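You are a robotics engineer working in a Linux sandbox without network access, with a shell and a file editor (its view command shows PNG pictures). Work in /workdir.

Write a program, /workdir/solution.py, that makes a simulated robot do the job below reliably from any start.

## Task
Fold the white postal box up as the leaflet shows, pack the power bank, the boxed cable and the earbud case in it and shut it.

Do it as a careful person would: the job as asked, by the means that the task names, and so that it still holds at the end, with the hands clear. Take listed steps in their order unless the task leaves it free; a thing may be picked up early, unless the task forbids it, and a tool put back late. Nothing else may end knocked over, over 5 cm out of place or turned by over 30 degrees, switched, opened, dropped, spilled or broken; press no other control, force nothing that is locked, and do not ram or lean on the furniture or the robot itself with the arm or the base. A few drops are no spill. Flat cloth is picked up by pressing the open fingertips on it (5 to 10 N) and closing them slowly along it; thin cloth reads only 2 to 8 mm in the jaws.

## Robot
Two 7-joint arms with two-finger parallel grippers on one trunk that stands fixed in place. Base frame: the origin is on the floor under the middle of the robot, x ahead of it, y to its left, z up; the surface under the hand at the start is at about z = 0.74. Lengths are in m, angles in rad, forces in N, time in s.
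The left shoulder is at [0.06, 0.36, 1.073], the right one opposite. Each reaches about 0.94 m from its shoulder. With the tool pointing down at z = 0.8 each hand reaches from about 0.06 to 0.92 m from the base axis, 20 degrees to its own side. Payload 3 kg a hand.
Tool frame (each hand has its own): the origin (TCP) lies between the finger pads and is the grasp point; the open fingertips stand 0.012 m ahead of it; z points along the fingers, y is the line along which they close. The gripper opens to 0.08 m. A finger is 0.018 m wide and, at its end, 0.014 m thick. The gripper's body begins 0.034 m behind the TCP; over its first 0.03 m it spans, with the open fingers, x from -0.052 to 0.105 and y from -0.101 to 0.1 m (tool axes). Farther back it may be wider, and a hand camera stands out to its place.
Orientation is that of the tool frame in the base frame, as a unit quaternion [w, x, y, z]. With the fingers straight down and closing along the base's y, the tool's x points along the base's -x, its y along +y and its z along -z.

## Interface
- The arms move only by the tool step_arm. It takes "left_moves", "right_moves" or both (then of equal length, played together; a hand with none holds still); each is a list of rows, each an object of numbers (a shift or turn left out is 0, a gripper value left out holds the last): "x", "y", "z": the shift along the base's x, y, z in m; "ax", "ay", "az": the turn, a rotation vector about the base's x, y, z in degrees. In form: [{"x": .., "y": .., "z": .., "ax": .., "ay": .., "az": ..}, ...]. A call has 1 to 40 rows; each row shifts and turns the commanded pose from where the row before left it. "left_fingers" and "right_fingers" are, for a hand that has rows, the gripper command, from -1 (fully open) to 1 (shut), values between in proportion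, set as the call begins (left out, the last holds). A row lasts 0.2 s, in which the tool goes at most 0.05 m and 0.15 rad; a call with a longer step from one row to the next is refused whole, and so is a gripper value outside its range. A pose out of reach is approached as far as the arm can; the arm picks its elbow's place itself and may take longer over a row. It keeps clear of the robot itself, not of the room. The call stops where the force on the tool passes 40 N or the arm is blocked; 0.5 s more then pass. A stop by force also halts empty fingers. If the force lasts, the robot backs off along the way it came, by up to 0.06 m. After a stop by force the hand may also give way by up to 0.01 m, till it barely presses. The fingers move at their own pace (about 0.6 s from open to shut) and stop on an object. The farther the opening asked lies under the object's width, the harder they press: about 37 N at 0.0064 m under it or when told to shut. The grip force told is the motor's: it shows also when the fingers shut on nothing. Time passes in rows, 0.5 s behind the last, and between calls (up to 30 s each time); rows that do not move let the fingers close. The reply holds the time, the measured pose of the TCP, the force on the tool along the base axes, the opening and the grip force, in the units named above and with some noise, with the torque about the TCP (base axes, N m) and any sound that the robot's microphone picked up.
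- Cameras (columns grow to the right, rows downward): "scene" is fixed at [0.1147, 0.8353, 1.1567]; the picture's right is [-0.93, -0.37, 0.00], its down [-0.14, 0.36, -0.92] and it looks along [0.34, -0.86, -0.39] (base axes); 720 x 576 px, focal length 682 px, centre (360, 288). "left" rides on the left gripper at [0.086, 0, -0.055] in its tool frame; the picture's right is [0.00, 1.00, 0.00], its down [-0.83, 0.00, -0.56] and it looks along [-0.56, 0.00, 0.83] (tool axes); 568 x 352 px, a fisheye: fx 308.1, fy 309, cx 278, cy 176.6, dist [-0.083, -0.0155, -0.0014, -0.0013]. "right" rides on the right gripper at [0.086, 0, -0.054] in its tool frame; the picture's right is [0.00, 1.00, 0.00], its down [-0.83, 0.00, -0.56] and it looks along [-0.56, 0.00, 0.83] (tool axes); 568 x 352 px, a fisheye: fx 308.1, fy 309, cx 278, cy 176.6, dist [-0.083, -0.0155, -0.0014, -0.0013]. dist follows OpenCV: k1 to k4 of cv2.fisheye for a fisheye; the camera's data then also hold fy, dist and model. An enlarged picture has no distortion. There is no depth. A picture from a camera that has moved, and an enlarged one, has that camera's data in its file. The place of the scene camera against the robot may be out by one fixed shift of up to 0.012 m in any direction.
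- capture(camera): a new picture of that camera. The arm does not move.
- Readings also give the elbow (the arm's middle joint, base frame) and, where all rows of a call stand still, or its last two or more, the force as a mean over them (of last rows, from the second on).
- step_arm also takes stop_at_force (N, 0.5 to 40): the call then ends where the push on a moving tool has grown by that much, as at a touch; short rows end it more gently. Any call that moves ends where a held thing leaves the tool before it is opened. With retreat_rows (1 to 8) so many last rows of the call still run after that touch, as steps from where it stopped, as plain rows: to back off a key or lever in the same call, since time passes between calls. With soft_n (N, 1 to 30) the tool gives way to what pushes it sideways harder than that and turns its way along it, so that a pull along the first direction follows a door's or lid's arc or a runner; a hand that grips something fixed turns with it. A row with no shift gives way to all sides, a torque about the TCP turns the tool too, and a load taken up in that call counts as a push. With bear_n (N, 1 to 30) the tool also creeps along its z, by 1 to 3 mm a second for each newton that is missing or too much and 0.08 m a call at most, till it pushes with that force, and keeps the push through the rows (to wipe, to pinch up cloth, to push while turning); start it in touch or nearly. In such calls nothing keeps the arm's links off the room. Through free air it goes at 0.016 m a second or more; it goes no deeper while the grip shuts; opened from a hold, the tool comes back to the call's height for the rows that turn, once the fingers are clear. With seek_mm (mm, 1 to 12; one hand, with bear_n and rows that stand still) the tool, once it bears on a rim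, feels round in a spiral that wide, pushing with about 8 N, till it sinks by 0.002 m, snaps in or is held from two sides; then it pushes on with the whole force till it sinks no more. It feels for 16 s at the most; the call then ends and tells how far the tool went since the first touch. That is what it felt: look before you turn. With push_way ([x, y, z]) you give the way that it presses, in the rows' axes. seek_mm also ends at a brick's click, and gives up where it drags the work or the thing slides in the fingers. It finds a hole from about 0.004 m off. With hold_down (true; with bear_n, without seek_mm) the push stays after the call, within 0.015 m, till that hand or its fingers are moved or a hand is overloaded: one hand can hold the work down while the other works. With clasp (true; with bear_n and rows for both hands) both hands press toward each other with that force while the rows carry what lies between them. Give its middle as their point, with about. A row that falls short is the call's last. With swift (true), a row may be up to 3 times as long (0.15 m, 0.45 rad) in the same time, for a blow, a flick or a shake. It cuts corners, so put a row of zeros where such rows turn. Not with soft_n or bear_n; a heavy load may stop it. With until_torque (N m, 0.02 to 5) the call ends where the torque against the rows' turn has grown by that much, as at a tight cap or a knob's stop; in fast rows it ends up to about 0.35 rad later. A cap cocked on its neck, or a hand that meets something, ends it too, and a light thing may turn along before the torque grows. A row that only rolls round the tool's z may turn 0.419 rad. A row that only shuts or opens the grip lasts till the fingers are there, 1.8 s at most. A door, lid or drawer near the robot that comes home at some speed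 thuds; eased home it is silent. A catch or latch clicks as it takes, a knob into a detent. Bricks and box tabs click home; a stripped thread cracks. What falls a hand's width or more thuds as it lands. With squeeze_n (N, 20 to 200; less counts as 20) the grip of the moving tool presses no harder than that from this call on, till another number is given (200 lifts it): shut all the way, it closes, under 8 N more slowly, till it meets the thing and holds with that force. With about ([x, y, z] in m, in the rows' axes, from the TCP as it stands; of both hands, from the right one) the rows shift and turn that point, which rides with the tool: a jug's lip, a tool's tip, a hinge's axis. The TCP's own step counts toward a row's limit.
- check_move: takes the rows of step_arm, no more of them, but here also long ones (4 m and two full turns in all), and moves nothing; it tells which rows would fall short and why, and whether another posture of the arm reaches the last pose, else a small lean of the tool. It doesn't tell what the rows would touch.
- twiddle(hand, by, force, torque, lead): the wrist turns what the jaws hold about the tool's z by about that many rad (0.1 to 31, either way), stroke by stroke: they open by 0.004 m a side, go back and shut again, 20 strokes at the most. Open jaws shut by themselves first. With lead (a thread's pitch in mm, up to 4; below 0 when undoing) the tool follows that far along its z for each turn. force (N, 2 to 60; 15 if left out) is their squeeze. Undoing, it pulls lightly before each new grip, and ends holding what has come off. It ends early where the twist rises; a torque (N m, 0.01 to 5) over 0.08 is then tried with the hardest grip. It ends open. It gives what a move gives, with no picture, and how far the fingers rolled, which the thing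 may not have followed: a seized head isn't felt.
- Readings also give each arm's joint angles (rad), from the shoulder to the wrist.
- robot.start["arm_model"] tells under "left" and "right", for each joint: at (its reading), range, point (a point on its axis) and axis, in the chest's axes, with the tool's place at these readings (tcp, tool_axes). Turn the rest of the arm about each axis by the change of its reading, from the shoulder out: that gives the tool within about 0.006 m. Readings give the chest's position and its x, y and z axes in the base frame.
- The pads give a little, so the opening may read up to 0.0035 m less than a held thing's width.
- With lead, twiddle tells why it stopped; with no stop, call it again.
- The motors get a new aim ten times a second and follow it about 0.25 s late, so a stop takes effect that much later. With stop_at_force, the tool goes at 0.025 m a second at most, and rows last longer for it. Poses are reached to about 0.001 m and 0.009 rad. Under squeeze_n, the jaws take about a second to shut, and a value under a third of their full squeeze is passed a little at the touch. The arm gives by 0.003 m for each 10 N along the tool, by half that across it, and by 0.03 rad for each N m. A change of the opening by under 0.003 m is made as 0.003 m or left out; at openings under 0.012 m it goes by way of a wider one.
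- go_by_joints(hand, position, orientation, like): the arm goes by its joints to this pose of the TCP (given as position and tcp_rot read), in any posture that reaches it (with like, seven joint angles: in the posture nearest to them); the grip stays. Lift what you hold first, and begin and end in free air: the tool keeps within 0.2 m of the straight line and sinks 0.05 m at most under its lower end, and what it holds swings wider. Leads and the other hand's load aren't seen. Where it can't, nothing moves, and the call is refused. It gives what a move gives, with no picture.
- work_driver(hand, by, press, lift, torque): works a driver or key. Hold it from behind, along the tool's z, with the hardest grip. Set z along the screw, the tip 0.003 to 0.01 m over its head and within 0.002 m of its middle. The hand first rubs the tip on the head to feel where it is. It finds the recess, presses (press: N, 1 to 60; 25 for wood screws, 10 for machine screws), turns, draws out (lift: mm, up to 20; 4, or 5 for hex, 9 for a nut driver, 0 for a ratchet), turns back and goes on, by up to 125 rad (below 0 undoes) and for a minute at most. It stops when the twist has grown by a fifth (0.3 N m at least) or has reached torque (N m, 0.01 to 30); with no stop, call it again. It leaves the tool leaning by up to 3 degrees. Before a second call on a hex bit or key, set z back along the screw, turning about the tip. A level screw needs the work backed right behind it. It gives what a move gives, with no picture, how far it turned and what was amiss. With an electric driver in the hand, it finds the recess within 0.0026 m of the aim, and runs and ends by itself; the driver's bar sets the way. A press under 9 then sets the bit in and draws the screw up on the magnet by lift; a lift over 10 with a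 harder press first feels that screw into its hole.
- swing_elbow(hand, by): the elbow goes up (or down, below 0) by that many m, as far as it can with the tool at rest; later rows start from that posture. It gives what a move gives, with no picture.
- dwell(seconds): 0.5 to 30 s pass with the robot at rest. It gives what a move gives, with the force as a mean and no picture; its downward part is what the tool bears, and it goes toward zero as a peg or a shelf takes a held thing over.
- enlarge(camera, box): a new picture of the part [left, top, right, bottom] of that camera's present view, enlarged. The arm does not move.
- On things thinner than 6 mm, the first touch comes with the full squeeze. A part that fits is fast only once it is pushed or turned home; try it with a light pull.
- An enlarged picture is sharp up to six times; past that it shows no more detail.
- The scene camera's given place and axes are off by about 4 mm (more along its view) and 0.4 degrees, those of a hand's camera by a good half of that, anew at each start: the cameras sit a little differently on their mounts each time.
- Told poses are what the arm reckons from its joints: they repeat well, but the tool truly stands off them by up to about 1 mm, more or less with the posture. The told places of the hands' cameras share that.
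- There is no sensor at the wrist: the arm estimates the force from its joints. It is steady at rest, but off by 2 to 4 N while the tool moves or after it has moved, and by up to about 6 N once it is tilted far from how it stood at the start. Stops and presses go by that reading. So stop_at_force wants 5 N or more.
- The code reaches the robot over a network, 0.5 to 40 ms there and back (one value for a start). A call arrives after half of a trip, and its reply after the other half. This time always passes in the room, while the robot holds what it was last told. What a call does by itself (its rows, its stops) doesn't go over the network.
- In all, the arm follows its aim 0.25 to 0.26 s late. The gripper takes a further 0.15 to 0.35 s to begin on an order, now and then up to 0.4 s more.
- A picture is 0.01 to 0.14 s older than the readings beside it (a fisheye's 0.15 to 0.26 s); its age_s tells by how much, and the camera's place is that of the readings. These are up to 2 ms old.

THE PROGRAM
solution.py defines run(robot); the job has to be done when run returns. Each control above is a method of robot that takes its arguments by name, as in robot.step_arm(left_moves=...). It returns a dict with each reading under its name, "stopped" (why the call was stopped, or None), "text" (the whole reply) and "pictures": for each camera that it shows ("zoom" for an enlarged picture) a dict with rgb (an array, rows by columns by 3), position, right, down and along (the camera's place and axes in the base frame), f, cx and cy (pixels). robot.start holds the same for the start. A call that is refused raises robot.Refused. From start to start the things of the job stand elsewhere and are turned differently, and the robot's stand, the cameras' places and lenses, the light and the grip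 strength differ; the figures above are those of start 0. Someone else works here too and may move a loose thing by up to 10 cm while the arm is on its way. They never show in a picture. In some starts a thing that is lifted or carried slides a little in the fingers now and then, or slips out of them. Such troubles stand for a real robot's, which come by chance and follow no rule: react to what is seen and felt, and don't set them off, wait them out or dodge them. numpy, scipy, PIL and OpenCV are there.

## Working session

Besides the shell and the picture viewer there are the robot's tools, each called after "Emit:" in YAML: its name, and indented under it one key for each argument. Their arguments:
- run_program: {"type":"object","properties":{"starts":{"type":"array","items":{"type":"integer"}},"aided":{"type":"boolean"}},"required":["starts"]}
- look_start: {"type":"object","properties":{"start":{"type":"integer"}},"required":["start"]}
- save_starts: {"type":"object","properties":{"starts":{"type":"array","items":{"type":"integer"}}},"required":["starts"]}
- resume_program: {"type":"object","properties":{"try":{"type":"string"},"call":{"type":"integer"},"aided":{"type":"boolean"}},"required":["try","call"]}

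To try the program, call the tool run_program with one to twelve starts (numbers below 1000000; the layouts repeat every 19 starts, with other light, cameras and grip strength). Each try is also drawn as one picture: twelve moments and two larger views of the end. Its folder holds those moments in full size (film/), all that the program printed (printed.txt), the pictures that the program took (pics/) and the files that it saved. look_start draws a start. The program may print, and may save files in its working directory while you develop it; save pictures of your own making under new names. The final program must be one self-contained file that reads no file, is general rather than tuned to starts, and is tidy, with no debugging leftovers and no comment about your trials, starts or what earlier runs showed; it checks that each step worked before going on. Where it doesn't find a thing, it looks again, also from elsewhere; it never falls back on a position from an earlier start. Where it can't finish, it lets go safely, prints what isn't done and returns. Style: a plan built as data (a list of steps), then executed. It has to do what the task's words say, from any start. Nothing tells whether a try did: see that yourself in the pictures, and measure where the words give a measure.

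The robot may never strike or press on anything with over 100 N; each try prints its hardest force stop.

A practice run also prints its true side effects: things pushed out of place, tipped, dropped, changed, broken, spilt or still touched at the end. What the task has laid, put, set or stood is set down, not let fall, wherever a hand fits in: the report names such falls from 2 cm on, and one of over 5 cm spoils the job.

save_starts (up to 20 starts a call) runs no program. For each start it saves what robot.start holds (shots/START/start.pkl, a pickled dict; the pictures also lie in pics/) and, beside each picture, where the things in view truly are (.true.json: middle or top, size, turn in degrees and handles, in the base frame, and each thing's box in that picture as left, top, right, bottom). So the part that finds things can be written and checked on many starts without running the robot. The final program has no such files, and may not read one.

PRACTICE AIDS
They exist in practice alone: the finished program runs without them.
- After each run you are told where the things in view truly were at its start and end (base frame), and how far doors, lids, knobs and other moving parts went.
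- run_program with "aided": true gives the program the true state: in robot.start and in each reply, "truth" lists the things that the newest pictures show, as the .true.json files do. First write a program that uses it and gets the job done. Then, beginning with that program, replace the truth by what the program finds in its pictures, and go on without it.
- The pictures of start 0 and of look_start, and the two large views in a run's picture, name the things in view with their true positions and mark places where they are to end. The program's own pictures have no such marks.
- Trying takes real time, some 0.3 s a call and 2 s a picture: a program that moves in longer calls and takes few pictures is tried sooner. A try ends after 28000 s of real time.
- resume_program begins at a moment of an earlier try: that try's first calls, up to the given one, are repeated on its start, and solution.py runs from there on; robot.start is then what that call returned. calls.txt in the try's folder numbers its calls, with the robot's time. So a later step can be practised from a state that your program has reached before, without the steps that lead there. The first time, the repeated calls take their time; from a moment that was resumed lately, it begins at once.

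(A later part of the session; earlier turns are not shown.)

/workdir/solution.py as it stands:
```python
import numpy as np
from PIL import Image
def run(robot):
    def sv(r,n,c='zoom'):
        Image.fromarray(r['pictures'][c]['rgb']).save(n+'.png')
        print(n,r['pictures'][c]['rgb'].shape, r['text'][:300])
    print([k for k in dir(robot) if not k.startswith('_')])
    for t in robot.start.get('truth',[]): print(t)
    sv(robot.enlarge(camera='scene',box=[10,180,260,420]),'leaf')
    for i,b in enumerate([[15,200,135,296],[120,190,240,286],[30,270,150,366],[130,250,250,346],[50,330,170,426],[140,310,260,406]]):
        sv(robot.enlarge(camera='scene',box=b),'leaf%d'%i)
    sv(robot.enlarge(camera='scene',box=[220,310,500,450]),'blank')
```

Emit:
run_program:
  starts: [2]
  aided: true

```text
start 2: the program ran to its end; ended at 2 s after 8 calls; force stops 0; side effects: none; picture: runs/002_start2/film.png
truly, at the start (base frame, m): white postal box middle [0.521, -0.053, 0.741], turned 4.0 degrees; power bank middle [0.603, 0.345, 0.75], turned 82.0 degrees; white postal box inside top [0.521, -0.051, 0.743], turned 4.0 degrees; boxed cable middle [0.55, -0.329, 0.75], turned 144.0 degrees; earbud case middle [0.416, -0.316, 0.75], turned 2.0 degrees; white postal box right lid wing middle [0.62, 0.152, 0.741], turned to 0.0 degrees (shut 90.0, open 0.0); white postal box lid middle [0.507, 0.14, 0.741], turned to 0.0 degrees (shut 90.0, open 0.0); white postal box lid flap middle [0.5, 0.229, 0.741], turned to 0.0 degrees (shut 90.0, open 0.0); box leaflet middle [0.806, 0.161, 0.873], turned -96.0 degrees; white postal box back wall middle [0.514, 0.046, 0.741], turned to -0.0 degrees (shut 90.0, open 0.0); white postal box right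 back ear middle [0.637, 0.055, 0.741], turned to 0.0 degrees (shut 90.0, open 0.0); white postal box left lid wing middle [0.393, 0.134, 0.741], turned to 0.0 degrees (shut 90.0, open 0.0); white postal box inner wall middle [0.533, -0.203, 0.741], turned to 0.0 degrees (shut 90.0, open 0.0); white postal box left front ear middle [0.406, -0.163, 0.741], turned to -0.0 degrees (shut 90.0, open 0.0); white postal box wall top middle [0.531, -0.177, 0.741], turned to -0.0 degrees (shut 90.0, open 0.0); white postal box left back ear middle [0.39, 0.036, 0.741], turned to 0.0 degrees (shut 90.0, open 0.0)
truly, at the end (base frame, m): white postal box middle [0.521, -0.053, 0.741], turned 4.0 degrees; power bank middle [0.603, 0.345, 0.75], turned 82.0 degrees; white postal box inside top [0.521, -0.051, 0.743], turned 4.0 degrees; boxed cable middle [0.55, -0.329, 0.75], turned 144.0 degrees; earbud case middle [0.416, -0.316, 0.75], turned 2.0 degrees; white postal box right lid wing middle [0.62, 0.152, 0.741], turned to 0.0 degrees (shut 90.0, open 0.0); white postal box lid middle [0.507, 0.14, 0.741], turned to 0.0 degrees (shut 90.0, open 0.0); white postal box lid flap middle [0.5, 0.229, 0.741], turned to 0.0 degrees (shut 90.0, open 0.0); box leaflet middle [0.806, 0.161, 0.873], turned -96.0 degrees; white postal box back wall middle [0.514, 0.046, 0.741], turned to -0.0 degrees (shut 90.0, open 0.0); white postal box right back ear middle [0.637, 0.055, 0.741], turned to 0.0 degrees (shut 90.0, open 0.0); white postal box left lid wing middle [0.393, 0.134, 0.741], turned to 0.0 degrees (shut 90.0, open 0.0); white postal box inner wall middle [0.533, -0.203, 0.741], turned to 0.0 degrees (shut 90.0, open 0.0); white postal box left front ear middle [0.406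, -0.163, 0.741], turned to -0.0 degrees (shut 90.0, open 0.0); white postal box wall top middle [0.531, -0.177, 0.741], turned to -0.0 degrees (shut 90.0, open 0.0); white postal box left back ear middle [0.39, 0.036, 0.741], turned to 0.0 degrees (shut 90.0, open 0.0)
truly, parts that move: white postal box right lid wing turns from 90 (shut) to 0 (open) degrees: 0 at the start, 0 to 0 on the way, 0 at the end; white postal box lid turns from 90 (shut) to 0 (open) degrees: 0 at the start, 0 to 0 on the way, 0 at the end; white postal box lid flap turns from 90 (shut) to 0 (open) degrees: 0 at the start, 0 to 0 on the way, 0 at the end; white postal box back wall turns from 90 (shut) to 0 (open) degrees: -0 at the start, -0 to -0 on the way, -0 at the end; white postal box right back ear turns from 90 (shut) to 0 (open) degrees: 0 at the start, 0 to 0 on the way, 0 at the end; white postal box left lid wing turns from 90 (shut) to 0 (open) degrees: 0 at the start, 0 to 0 on the way, 0 at the end; white postal box inner wall turns from 90 (shut) to 0 (open) degrees: 0 at the start, 0 to 0 on the way, 0 at the end; white postal box left front ear turns from 90 (shut) to 0 (open) degrees: -0 at the start, -0 to -0 on the way, -0 at the end
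ns', 'axis': [1.0, 0.08, 0.0], 'pivot': [0.512, 0.069, 0.741], 'now': 0.0, 'shut_open': [90.0, 0.0]}
{'name': 'white postal box lid flap', 'centre': [0.5, 0.229, 0.741], 'handles': [[0.499, 0.24, 0.741]], 'moves': 'turns', 'axis': [1.0, 0.08, 0.0], 'pivot': [0.501, 0.211, 0.741], 'now': 0.0, 'shut_open': [90.0, 0.0]}
{'name': 'box leaflet', 'centre': [0.806, 0.161, 0.873], 'size': [0.42, 0.193, 0.265], 'yaw': -96.0, 'tilt': 0, 'foot_top_z': [0.74, 1.005]}
{'name': 'white postal box back wall', 'centre': [0.514, 0.046, 0.741], 'moves': 'turns', 'axis': [1.0, 0.08, 0.0], 'pivot': [0.516, 0.024, 0.741], 'now': -0.0, 'shut_open': [90.0, 0.0]}
{'name': 'white postal box right back ear', 'centre': [0.637, 0.055, 0.741], 'handles': [[0.632, 0.074, 0.741]], 'moves': 'turns', 'axis': [1.0, 0.08, 0.0], 'pivot': [0.64, 0.03, 0.741], 'now': 0.0, 'shut_open': [90.0, 0.0]}
{'name': 'white postal box left lid wing', 'centre': [0.393, 0.134, 0.741], 'handles': [[0.38, 0.144, 0.741]], 'moves': 'turns', 'axis': [-0.08, 1.0, 0.0], 'pivot': [0.41, 0.133, 0.741], 'now': 0.0, 'shut_open': [90.0, 0.0]}
{'name': 'white postal box inner wall', 'centre': [0.533, -0.203, 0.741], 'handles': [[0.534, -0.217, 0.741]], 'moves': 'turns', 'axis': [-1.0, -0.08, 0.0], 'pivot': [0.531, -0.181, 0.741], 'now': 0.0, 'shut_open': [90.0, 0.0]}
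{'name': 'white postal box left front ear', 'centre': [0.406, -0.163, 0.741], 'handles': [[0.416, -0.185, 0.741]], 'moves': 'turns', 'axis': [-1.0, -0.08, 0.0], 'pivot': [0.403, -0.135, 0.741], 'now': -0.0, 'shut_open': [90.0, 0.0]}
{'name': 'white postal box wall top', 'centre': [0.531, -0.177, 0.741], 'moves': 'turns', 'axis': [-1.0, -0.08, 0.0], 'pivot': [0.531, -0.174, 0.741], 'now': -0.0, 'shut_open': [90.0, 0.0]}
{'name': 'white postal box left back ear', 'centre': [0.39, 0.036, 0.741], 'handles': [[0.398, 0.056, 0.741]], 'moves': 'turns', 'axis': [1.0, 0.08, 0.0], 'pivot': [0.391, 0.011, 0.741], 'now': 0.0, 'shut_open': [90.0, 0.0]}
leaf (576, 720, 3) 2.40 times; it has an f, cx and cy of its own
leaf0 (576, 720, 3) 6.00 times; it has an f, cx and cy of its own
leaf1 (576, 720, 3) 6.00 times; it has an f, cx and cy of its own
leaf2 (576, 720, 3) 6.00 times; it has an f, cx and cy of its own
leaf3 (576, 720, 3) 6.00 times; it has an f, cx and cy of its own
leaf4 (576, 720, 3) 6.00 times; it has an f, cx and cy of its own
leaf5 (576, 720, 3) 6.00 times; it has an f, cx and cy of its own
blank (576, 720, 3) 2.57 times; it has an f, cx and cy of its own
```

```bash
cd /workdir; ls -R runs/002_start2; cat runs/002_start2/printed.txt | head -8 | cut -c1-600; cat runs/002_start2/calls.txt; python3 -c "
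from PIL import Image
W=Image.new('RGB',(1440,576*3))
for i in range(6):
    W.paste(Image.open(f'runs/002_start2/leaf{i}.png'),((i%2)*720,(i//2)*576))
W.save('pics/leaf.png')
"
```

```text
runs/002_start2:
blank.png
calls.txt
film
film.png
leaf.png
leaf0.png
leaf1.png
leaf2.png
leaf3.png
leaf4.png
leaf5.png
pics
printed.txt
solution.py

runs/002_start2/film:
00_0s.png
01_0s.png
02_0s.png
03_0s.png
04_0s.png
05_0s.png
06_2s.png
07_2s.png
08_2s.png
09_2s.png
10_2s.png
11_2s.png

runs/002_start2/pics:
000_left.json
000_left.png
000_right.json
000_right.png
000_scene.json
000_scene.png
001_zoom.json
001_zoom.png
002_zoom.json
002_zoom.png
003_zoom.json
003_zoom.png
004_zoom.json
004_zoom.png
005_zoom.json
005_zoom.png
006_zoom.json
006_zoom.png
007_zoom.json
007_zoom.png
008_zoom.json
008_zoom.png
['Refused', 'start']
{'name': 'white postal box', 'centre': [0.521, -0.053, 0.741], 'size': [0.203, 0.153, 0.003], 'yaw': 4.0, 'tilt': 0, 'foot_top_z': [0.74, 0.743]}
{'name': 'power bank', 'centre': [0.603, 0.345, 0.75], 'size': [0.098, 0.046, 0.021], 'yaw': 82.0, 'tilt': 0, 'foot_top_z': [0.74, 0.761]}
{'name': 'white postal box inside', 'top': [0.521, -0.051, 0.743], 'size': [0.176, 0.116], 'yaw': 4.0}
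{'name': 'boxed cable', 'centre': [0.55, -0.329, 0.75], 'size': [0.092, 0.044, 0.02], 'yaw': 144.0, 'tilt': 0, 'foot_top_z': [0.74, 0.76]}
{'name': 'earbud case', 'centre': [0.416, -0.316, 0.75], 'size': [0.056, 0.044, 0.021], 'yaw': 2.0, 'tilt': 0, 'foot_top_z': [0.74, 0.761]}
{'name': 'white postal box right lid wing', 'centre': [0.62, 0.152, 0.741], 'handles': [[0.631, 0.163, 0.741]], 'moves': 'turns', 'axis': [0.08, -1.0, 0.0], 'pivot': [0.603, 0.148, 0.741], 'now': 0.0, 'shut_open': [90.0, 0.0]}
{'name': 'white postal box lid', 'centre': [0.507, 0.14, 0.741], 'moves': 'turns', 'axis': [1.0, 0.08, 0.0], 'pivot': [0.512, 0.069, 0.741], 'now': 0.0, 'shut_open': [90.0, 0.0]}
1 0.1 s enlarge
2 0.4 s enlarge
3 0.7 s enlarge
4 1.0 s enlarge
5 1.4 s enlarge
6 1.7 s enlarge
7 2.1 s enlarge
8 2.4 s enlarge
```

View /workdir/pics/leaf.png

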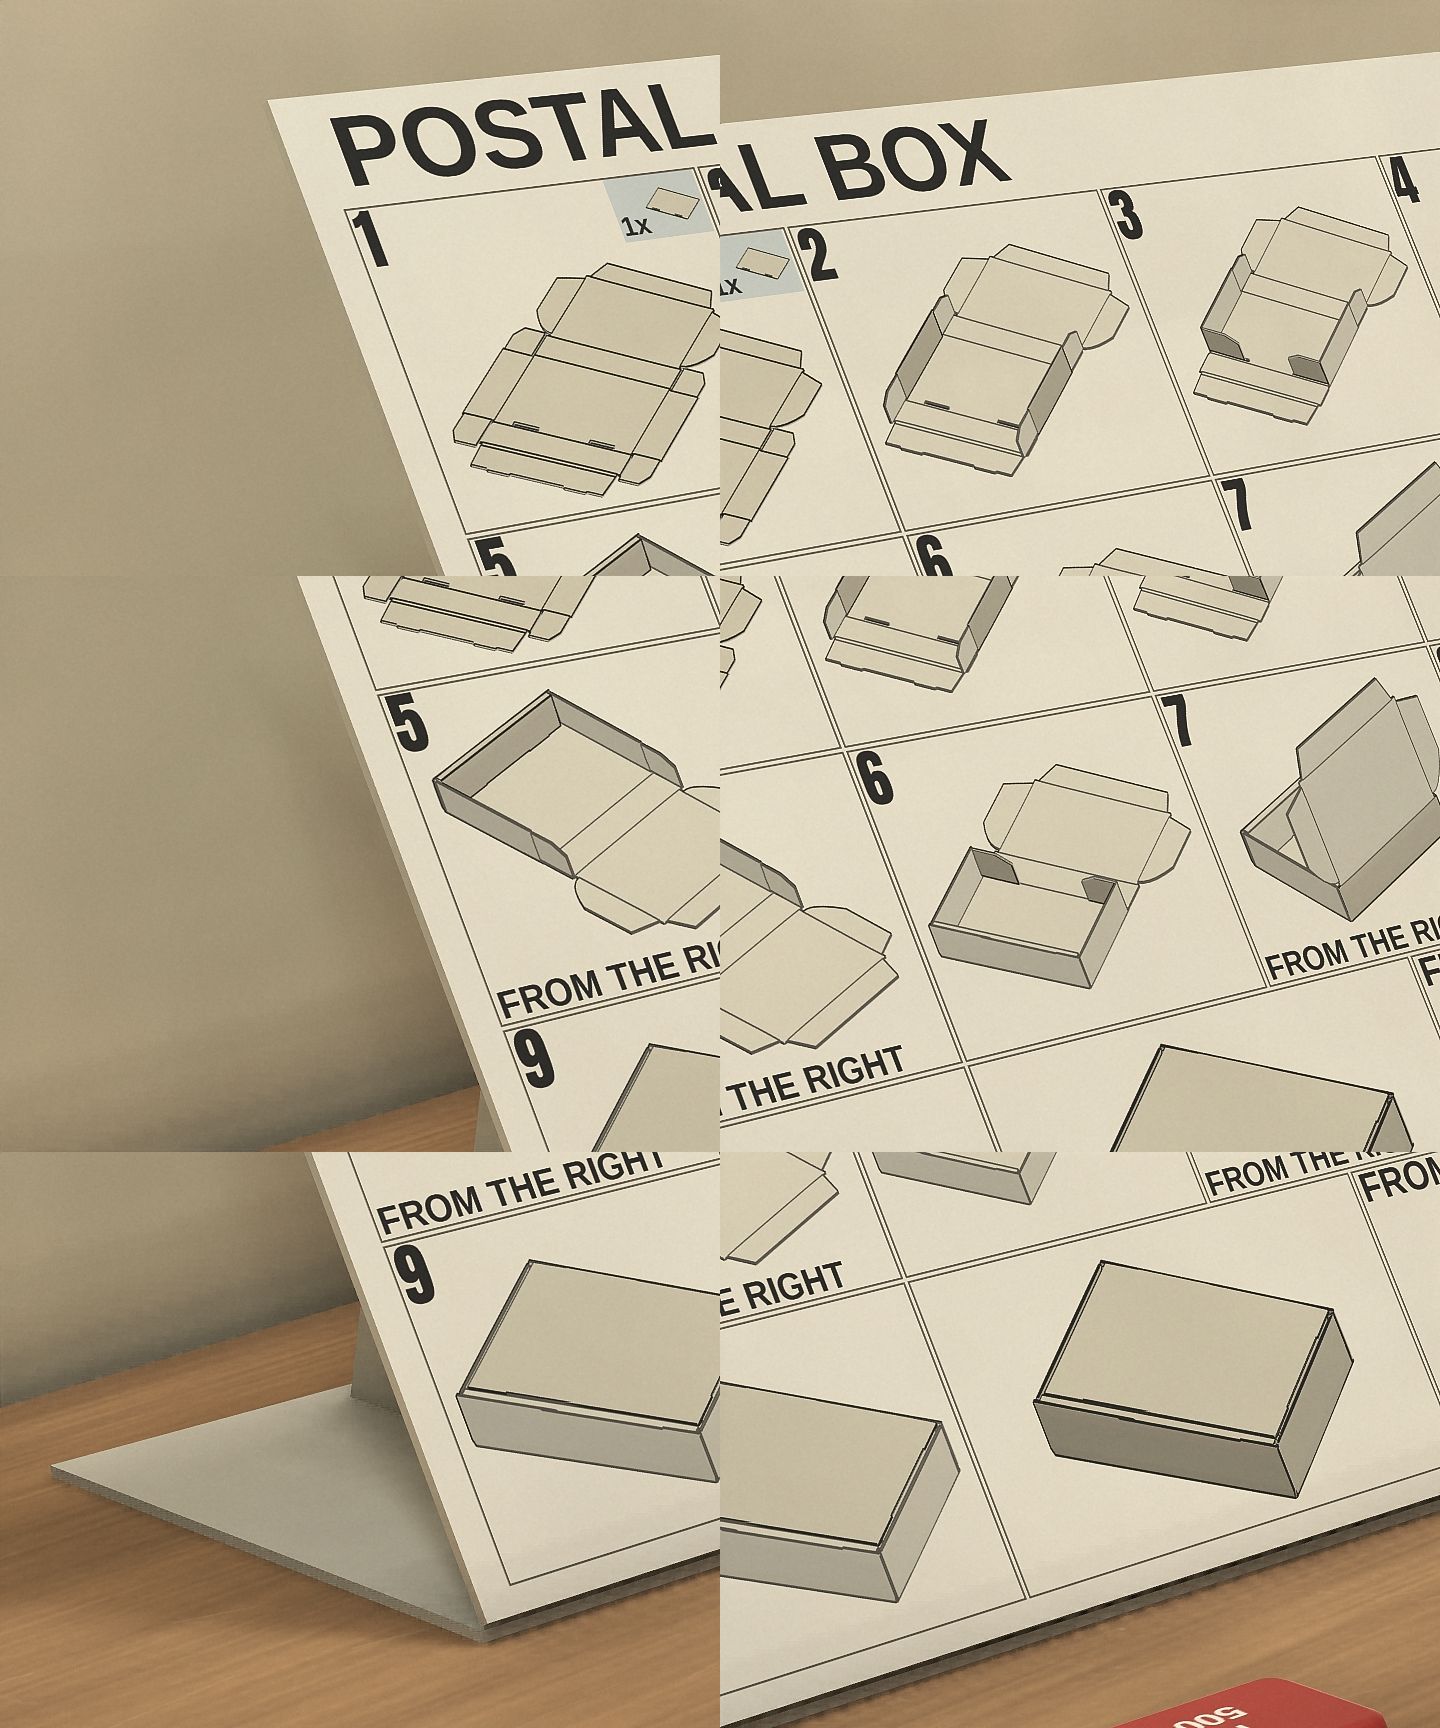

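View /workdir/runs/002_start2/blank.png

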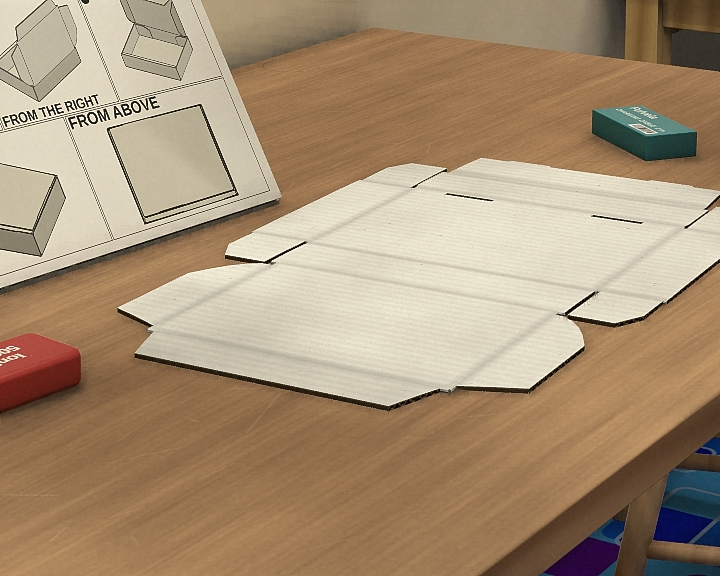

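```bash
cd /workdir; python3 -c "
import importlib
for m in ['mujoco','matplotlib','numba','shapely','trimesh','skimage','cv2','scipy','numpy']:
    try: print(m, importlib.import_module(m).__version__)
    except Exception as e: print(m,'-')
"; which gcc g++ cc
mkdir -p dev; cat > dev/lib0.py <<'E'
import numpy as np, pickle, json
from PIL import Image
from scipy.spatial.transform import Rotation as Rot
np.set_printoptions(precision=4, suppress=True, linewidth=200)
def q2R(q): return Rot.from_quat([q[1],q[2],q[3],q[0]]).as_matrix()
def rv(v): return Rot.from_rotvec(np.asarray(v,float)).as_matrix()
def Rx(d): return rv([np.radians(d),0,0])
def Ry(d): return rv([0,np.radians(d),0])
def Rz(d): return rv([0,0,np.radians(d)])
DOWN=np.diag([-1.,1,-1])
class Bot:
    def __init__(s,robot):
        s.r=robot; s.last=robot.start; s.n=0
        s.cmd={h:s.pose(h) for h in('left','right')}
    def pose(s,h): return np.array(s.last[h+'_position']),q2R(s.last[h+'_tcp_rot'])
    def rows(s,h,path):
        p,R=s.cmd[h]; out=[]
        for q,Q in path:
            d=q-p; w=np.degrees(Rot.from_matrix(Q@R.T).as_rotvec())
            out.append(dict(zip(('x','y','z','ax','ay','az'),map(float,(*d,*w))))); p,R=q,Q
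        return out
    def line(s,a,b,step=0.04,turn=0.13,n=None):
        w=Rot.from_matrix(b[1]@a[1].T).as_rotvec()
        n=n or int(max(1,np.ceil(np.linalg.norm(b[0]-a[0])/step),np.ceil(np.linalg.norm(w)/turn)))
        return [(a[0]+(b[0]-a[0])*k/n, rv(w*k/n)@a[1]) for k in range(1,n+1)]
    def play(s,paths,**kw):
        n=max(len(p) for p in paths.values())
        paths={h:p+[p[-1]]*(n-len(p)) for h,p in paths.items()}
        for i in range(0,n,40):
            a={h+'_moves':s.rows(h,p[i:i+40]) for h,p in paths.items()}
            s.last=s.r.step_arm(**a,**kw); s.n+=1
            for h,p in paths.items(): s.cmd[h]=p[i:i+40][-1]
            if s.last['stopped']:
                print('STOP',s.last['stopped'])
                for h in paths: s.cmd[h]=s.pose(h)
                break
        return s.last
    def go(s,step=0.04,turn=0.13,**kw):
        paths={}
        for h in('left','right'):
            if h in kw:
                t=kw.pop(h); t=t if isinstance(t,list) else [t]
                a=s.cmd[h]; P=[]
                for b in t:
                    b=(np.array(b[0],float),b[1]); P+=s.line(a,b,step,turn); a=b
                paths[h]=P
        return s.play(paths,**kw)
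    def show(s,tag=''):
        l=s.last
        print(tag,'t=%.1f'%l['clock'],*['%s p=%s e=%s F=%s o=%.4f'%(h[0],np.array(l[h+'_position']),np.round((np.array(l[h+'_position'])-s.cmd[h][0])*1000,1),np.array(l[h+'_force']),l[h+'_opening']) for h in('left','right')])
E
cat > dev/e1.py <<'E'
def run(robot):
    b=Bot(robot)
    T={t['name']:t for t in robot.start['truth']}
    c=np.array(T['white postal box']['centre'])
    r=b.go(left=([0.45,0.35,1.03],DOWN),right=([0.45,-0.35,1.03],DOWN))
    print(r.keys(), r['pictures'].keys()); print(r['text'])
    # camera looking straight down
    Rc=Ry(34)@DOWN
    for k,(h,y) in enumerate([('left',0.16),('right',-0.12)]):
        o=b.cmd[h]
        r=b.go(**{h:([c[0]+0.03,y,0.93],Rc)})
        b.show()
        p=robot.capture(camera=h)['pictures'][h]; print(p['position'],p['along'])
        for box in ([34,10,284,166],[284,10,534,166],[34,166,284,322],[284,166,534,322],[0,0,568,352]):
            z=robot.enlarge(camera=h,box=box); print(z['text'],{k:v for k,v in z['pictures']['zoom'].items() if k!='rgb'},z['pictures']['zoom']['rgb'].shape)
        b.go(**{h:o})
    sc=robot.start['pictures']['scene']
    def px(P):
        d=np.array(P)-sc['position']; z=d@sc['along']; return sc['cx']+sc['f']*(d@sc['right'])/z, sc['cy']+sc['f']*(d@sc['down'])/z
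    P=np.array([0.42,0.2,0.85])
    a=np.degrees(np.arctan2(*(P-sc['position'])[1::-1]))
    for yaw in (a,a+90):
        b.go(left=(P,Rz(yaw)@DOWN),left_fingers=0)
        u,v=px(P)
        robot.enlarge(camera='scene',box=[int(u-60),int(v-70),int(u+60),int(v+26)])
        robot.enlarge(camera='scene',box=[int(u-130),int(v-180),int(u+130),int(v+28)])
    for bx in ([190,180,290,260],[200,230,300,310]): robot.enlarge(camera='scene',box=bx)
E
cat > mk.sh <<'E'
#!/bin/bash
cd /workdir; cat "$@" > solution.py; python3 -m py_compile solution.py
E
chmod +x mk.sh; ./mk.sh dev/lib0.py dev/e1.py
```

```text
mujoco 3.10.0
matplotlib -
numba -
shapely -
trimesh -
skimage -
cv2 4.12.0
scipy 1.16.1
numpy 2.3.5which: no gcc in (/usr/local/sbin:/usr/local/bin:/usr/sbin:/usr/bin:/sbin:/bin)
which: no g++ in (/usr/local/sbin:/usr/local/bin:/usr/sbin:/usr/bin:/sbin:/bin)
which: no cc in (/usr/local/sbin:/usr/local/bin:/usr/sbin:/usr/bin:/sbin:/bin)
```

Emit:
run_program:
  starts: [15]
  aided: true

```text
start 15: the program ran to its end; ended at 22 s after 25 calls; force stops 0; side effects: none; picture: runs/003_start15/film.png
truly, at the start (base frame, m): white postal box middle [0.544, -0.011, 0.741], turned 4.0 degrees; power bank middle [0.521, 0.378, 0.75], turned -152.0 degrees; white postal box inside top [0.543, -0.01, 0.743], turned 4.0 degrees; boxed cable middle [0.563, -0.35, 0.75], turned -99.0 degrees; earbud case middle [0.727, -0.167, 0.75], turned -80.0 degrees; white postal box inner wall middle [0.553, -0.161, 0.741], turned to 0.0 degrees (shut 90.0, open 0.0); white postal box wall top middle [0.552, -0.136, 0.741], turned to -0.0 degrees (shut 90.0, open 0.0); white postal box front wall middle [0.55, -0.11, 0.741], turned to -0.0 degrees (shut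 90.0, open 0.0); white postal box left front ear middle [0.426, -0.121, 0.741], turned to -0.0 degrees (shut 90.0, open 0.0); white postal box right front ear middle [0.674, -0.105, 0.741], turned to -0.0 degrees (shut 90.0, open 0.0); white postal box lid flap middle [0.525, 0.271, 0.741], turned to 0.0 degrees (shut 90.0, open 0.0); white postal box right lid wing middle [0.645, 0.192, 0.741], turned to 0.0 degrees (shut 90.0, open 0.0); white postal box lid middle [0.531, 0.182, 0.741], turned to 0.0 degrees (shut 90.0, open 0.0); white postal box left side middle [0.42, -0.019, 0.741], turned to 0.0 degrees (shut 90.0, open 0.0); white postal box right side middle [0.667, -0.003, 0.741], turned to 0.0 degrees (shut 90.0, open 0.0); white postal box left lid wing middle [0.417, 0.177, 0.741], turned to 0.0 degrees (shut 90.0, open 0.0)
truly, at the end (base frame, m): white postal box middle [0.544, -0.011, 0.741], turned 4.0 degrees; power bank middle [0.521, 0.378, 0.75], turned -152.0 degrees; white postal box inside top [0.543, -0.01, 0.743], turned 4.0 degrees; boxed cable middle [0.563, -0.35, 0.75], turned -99.0 degrees; earbud case middle [0.727, -0.167, 0.75], turned -80.0 degrees; white postal box left lid wing middle [0.417, 0.177, 0.741], turned to 0.0 degrees (shut 90.0, open 0.0); white postal box lid middle [0.531, 0.182, 0.741], turned to 0.0 degrees (shut 90.0, open 0.0); white postal box left back ear middle [0.413, 0.079, 0.741], turned to 0.0 degrees (shut 90.0, open 0.0); white postal box lid flap middle [0.525, 0.271, 0.741], turned to 0.0 degrees (shut 90.0, open 0.0); white postal box back wall middle [0.537, 0.088, 0.741], turned to -0.0 degrees (shut 90.0, open 0.0); white postal box left side middle [0.42, -0.019, 0.741], turned to 0.0 degrees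 (shut 90.0, open 0.0); white postal box right lid wing middle [0.645, 0.192, 0.741], turned to 0.0 degrees (shut 90.0, open 0.0); white postal box right back ear middle [0.661, 0.095, 0.741], turned to 0.0 degrees (shut 90.0, open 0.0); white postal box right side middle [0.667, -0.003, 0.741], turned to 0.0 degrees (shut 90.0, open 0.0); white postal box left front ear middle [0.426, -0.121, 0.741], turned to -0.0 degrees (shut 90.0, open 0.0); white postal box front wall middle [0.55, -0.11, 0.741], turned to -0.0 degrees (shut 90.0, open 0.0)
truly, parts that move: white postal box inner wall turns from 90 (shut) to 0 (open) degrees: 0 at the start, 0 to 0 on the way, 0 at the end; white postal box wall top turns from 90 (shut) to 0 (open) degrees: -0 at the start, -0 to -0 on the way, -0 at the end; white postal box front wall turns from 90 (shut) to 0 (open) degrees: -0 at the start, -0 to -0 on the way, -0 at the end; white postal box left front ear turns from 90 (shut) to 0 (open) degrees: -0 at the start, -0 to -0 on the way, -0 at the end; white postal box right front ear turns from 90 (shut) to 0 (open) degrees: -0 at the start, -0 to -0 on the way, -0 at the end; white postal box lid flap turns from 90 (shut) to 0 (open) degrees: 0 at the start, 0 to 0 on the way, 0 at the end; white postal box right lid wing turns from 90 (shut) to 0 (open) degrees: 0 at the start, 0 to 0 on the way, 0 at the end; white postal box lid turns from 90 (shut) to 0 (open) degrees: 0 at the start, 0 to 0 on the way, 0 at the end
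rray([0.5345, 0.1607, 1.0233]), 'right': array([ 0.0008,  1.    , -0.0006]), 'down': array([ 1.    , -0.0008,  0.0049]), 'along': array([ 0.0049, -0.0006, -1.    ]), 'f': 386.3, 'cx': 559.6, 'cy': 127.0, 'age_s': 0.185} (568, 568, 3)
1.11 times; it has an f, cx and cy of its own {'position': array([0.5344, 0.1607, 1.0233]), 'right': array([ 0.0008,  1.    , -0.0006]), 'down': array([ 1.    , -0.0008,  0.0049]), 'along': array([ 0.0049, -0.0006, -1.    ]), 'f': 341.9, 'cx': -6.8, 'cy': 130.0, 'age_s': 0.172} (568, 568, 3)
0.43 times; it has an f, cx and cy of its own {'position': array([0.5344, 0.1607, 1.0233]), 'right': array([ 0.0008,  1.    , -0.0006]), 'down': array([ 1.    , -0.0008,  0.0049]), 'along': array([ 0.0049, -0.0006, -1.    ]), 'f': 132.4, 'cx': 283.8, 'cy': 283.8, 'age_s': 0.169} (568, 568, 3)
 t=10.0 l p=[0.4505 0.3495 1.0306] e=[ 0.5 -0.5  0.6] F=[ 1.   0.1 -1.1] o=0.0800 r p=[ 0.5736 -0.1206  0.9307] e=[-0.4 -0.6  0.7] F=[-0.9  2.   0.6] o=0.0800
[ 0.532  -0.1205  1.0244] [ 0.0046  0.0011 -1.    ]
1.12 times; it has an f, cx and cy of its own {'position': array([ 0.532 , -0.1205,  1.0244]), 'right': array([0.0008, 1.    , 0.0011]), 'down': array([ 1.    , -0.0008,  0.0046]), 'along': array([ 0.0046,  0.0011, -1.    ]), 'f': 346.0, 'cx': 560.1, 'cy': 480.4, 'age_s': 0.208} (568, 568, 3)
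0.87 times; it has an f, cx and cy of its own {'position': array([ 0.5319, -0.1205,  1.0244]), 'right': array([0.0008, 1.    , 0.0011]), 'down': array([ 1.    , -0.0008,  0.0046]), 'along': array([ 0.0046,  0.0011, -1.    ]), 'f': 267.3, 'cx': -5.4, 'cy': 573.0, 'age_s': 0.205} (568, 568, 3)
1.25 times; it has an f, cx and cy of its own {'position': array([ 0.5319, -0.1205,  1.0244]), 'right': array([0.0008, 1.    , 0.0011]), 'down': array([ 1.    , -0.0008,  0.0046]), 'along': array([ 0.0046,  0.001 , -1.    ]), 'f': 386.3, 'cx': 559.6, 'cy': 127.0, 'age_s': 0.201} (568, 568, 3)
1.11 times; it has an f, cx and cy of its own {'position': array([ 0.5319, -0.1205,  1.0244]), 'right': array([0.0008, 1.    , 0.001 ]), 'down': array([ 1.    , -0.0008,  0.0046]), 'along': array([ 0.0046,  0.001 , -1.    ]), 'f': 341.9, 'cx': -6.8, 'cy': 130.0, 'age_s': 0.231} (568, 568, 3)
0.43 times; it has an f, cx and cy of its own {'position': array([ 0.532 , -0.1205,  1.0243]), 'right': array([0.0008, 1.    , 0.001 ]), 'down': array([ 1.    , -0.0008,  0.0046]), 'along': array([ 0.0046,  0.001 , -1.    ]), 'f': 132.4, 'cx': 283.8, 'cy': 283.8, 'age_s': 0.228} (568, 568, 3)
```

```bash
cd /workdir/runs/003_start15; head -22 printed.txt | cut -c1-700; ls pics | tr '\n' ' '; python3 -c "
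from PIL import Image
import glob
fs=sorted(glob.glob('pics/*zoom.png'))
print(fs)
W=Image.new('RGB',(1440,576*3))
for i,f in enumerate(fs[-6:]):
    W.paste(Image.open(f),((i%2)*720,(i//2)*576))
W.save('../../pics/t.png')
"
```

```text
dict_keys(['stopped', 'text', 'clock', 'left_position', 'left_tcp_rot', 'left_force', 'left_wrist_torque', 'left_opening', 'left_grasp_force', 'left_joint angles', 'left_elbow', 'right_position', 'right_tcp_rot', 'right_force', 'right_wrist_torque', 'right_opening', 'right_grasp_force', 'right_joint angles', 'right_elbow', "left joints allow a turn about the tool's z of", "right joints allow a turn about the tool's z of", 'chest position', 'chest axes', 'truth', 'pictures']) dict_keys([])
clock: 1.6
left_position: [0.4497, 0.3502, 1.0293]
left_tcp_rot: [0.0, 0.0, 1.0, 0.0]
left_force: [1.2, 1.3, -1.1]
left_wrist_torque: [-0.23, -0.01, -0.16]
left_opening: 0.08
left_grasp_force: 0.0
left_joint angles: [0.014, -0.435, 0.01, 2.63, 0.007, 0.944, 0.021]
left_elbow: [0.0021, 0.36, 1.394]
right_position: [0.4499, -0.3499, 1.0303]
right_tcp_rot: [0.001, -0.002, 1.0, 0.001]
right_force: [-0.8, 0.4, -1.7]
right_wrist_torque: [-0.05, 0.06, 0.01]
right_opening: 0.08
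right_grasp_force: 0.0
right_joint angles: [0.023, -0.435, 0.002, 2.63, 0.003, 0.944, 0.019]
right_elbow: [0.0011, -0.361, 1.394]
left joints allow a turn about the tool's z of: [4.538, -2.793]
right joints allow a turn about the tool's z of: [2.793, -4.538]
chest position: [0.0003, 0.0003, 1.0729]
chest axes: [[1.0, 0.0001, -0.0002], [-0.0001, 1.0, -0.0001], [0.0002, 0.0001, 1.0]]
000_left.json 000_left.png 000_right.json 000_right.png 000_scene.json 000_scene.png 003_left.json 003_left.png 004_zoom.json 004_zoom.png 005_zoom.json 005_zoom.png 006_zoom.json 006_zoom.png 007_zoom.json 007_zoom.png 008_zoom.json 008_zoom.png 012_right.json 012_right.png 013_zoom.json 013_zoom.png 014_zoom.json 014_zoom.png 015_zoom.json 015_zoom.png 016_zoom.json 016_zoom.png 017_zoom.json 017_zoom.png 021_zoom.json 021_zoom.png 022_zoom.json 022_zoom.png 025_zoom.json 025_zoom.png 026_zoom.json 026_zoom.png 027_zoom.json 027_zoom.png 028_zoom.json 028_zoom.png ['pics/004_zoom.png', 'pics/005_zoom.png', 'pics/006_zoom.png', 'pics/007_zoom.png', 'pics/008_zoom.png', 'pics/013_zoom.png', 'pics/014_zoom.png', 'pics/015_zoom.png', 'pics/016_zoom.png', 'pics/017_zoom.png', 'pics/021_zoom.png', 'pics/022_zoom.png', 'pics/025_zoom.png', 'pics/026_zoom.png', 'pics/027_zoom.png', 'pics/028_zoom.png']
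```

View /workdir/pics/t.png

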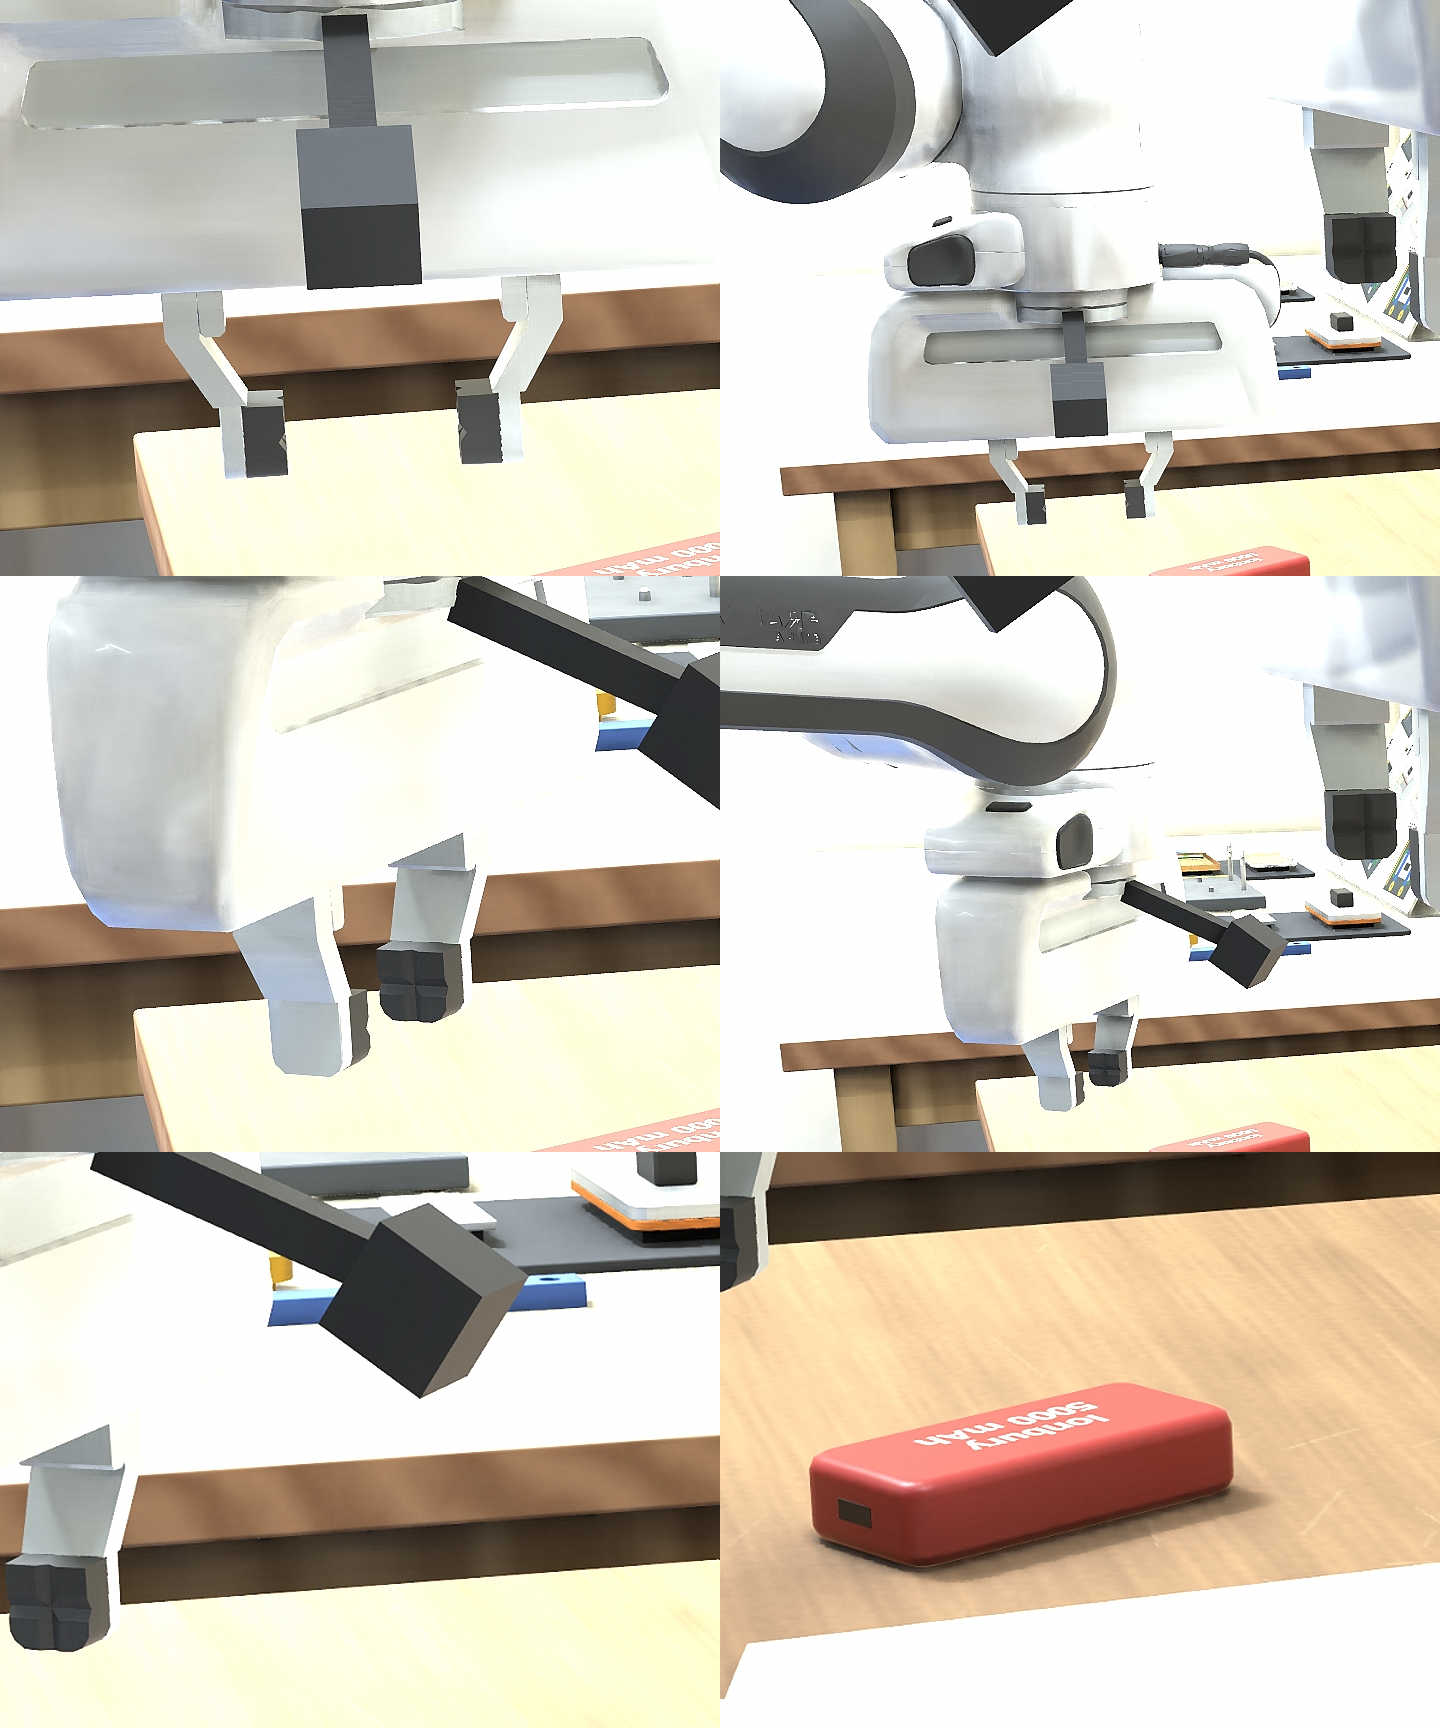

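```bash
cd /workdir; cat > dev/vis0.py <<'E'
import numpy as np, json, cv2
from PIL import Image
def load(f):
    p=json.load(open(f+'.json')); p={k:(np.array(v) if isinstance(v,list) else v) for k,v in p.items()}
    p['rgb']=np.array(Image.open(f+'.png').convert('RGB')); return p
def project(p,P):
    d=np.asarray(P,float)-p['position']; x=d@p['right']; y=d@p['down']; z=d@p['along']
    if p.get('model')=='fisheye':
        r=np.hypot(x,y)+1e-12; t=np.arctan2(r,z); k=p['dist']; td=t*(1+k[0]*t**2+k[1]*t**4+k[2]*t**6+k[3]*t**8)
        return np.stack([p['cx']+p['f']*td*x/r,p['cy']+p['fy']*td*y/r],-1)
    return np.stack([p['cx']+p['f']*x/z,p['cy']+p.get('fy',p['f'])*y/z],-1)
def ortho(p,c,yaw,xr,yr,res=0.0005,z=0.743):
    X,Y=np.meshgrid(np.arange(xr[0],xr[1],res),np.arange(yr[1],yr[0],-res))
    a=np.radians(yaw); P=np.stack([c[0]+X*np.cos(a)-Y*np.sin(a),c[1]+X*np.sin(a)+Y*np.cos(a),z+0*X],-1)
    uv=(project(p,P)-0.5).astype(np.float32)
    return cv2.remap(p['rgb'],uv[...,0],uv[...,1],cv2.INTER_CUBIC)
E
cat > dev/o1.py <<'E'
from vis0 import *
c=[0.544,-0.011]; yaw=3.7
ims=[]
for f in ['003_left','012_right']:
    p=load('../runs/003_start15/pics/'+f)
    im=ortho(p,c,yaw,(-0.17,0.17),(-0.2,0.32),0.0004)
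    for x in np.arange(-0.16,0.161,0.02):
        for y in np.arange(-0.2,0.321,0.02):
            cv2.circle(im,(int(round((x+0.17)/0.0004)),int(round((0.32-y)/0.0004))),2 if abs(round(x*50))%5 or abs(round(y*50))%5 else 4,(255,0,0),-1)
    ims.append(im)
Image.fromarray(np.hstack(ims)).save('../pics/t.png')
E
cd dev; python3 o1.py
```

```text
(no output)
```

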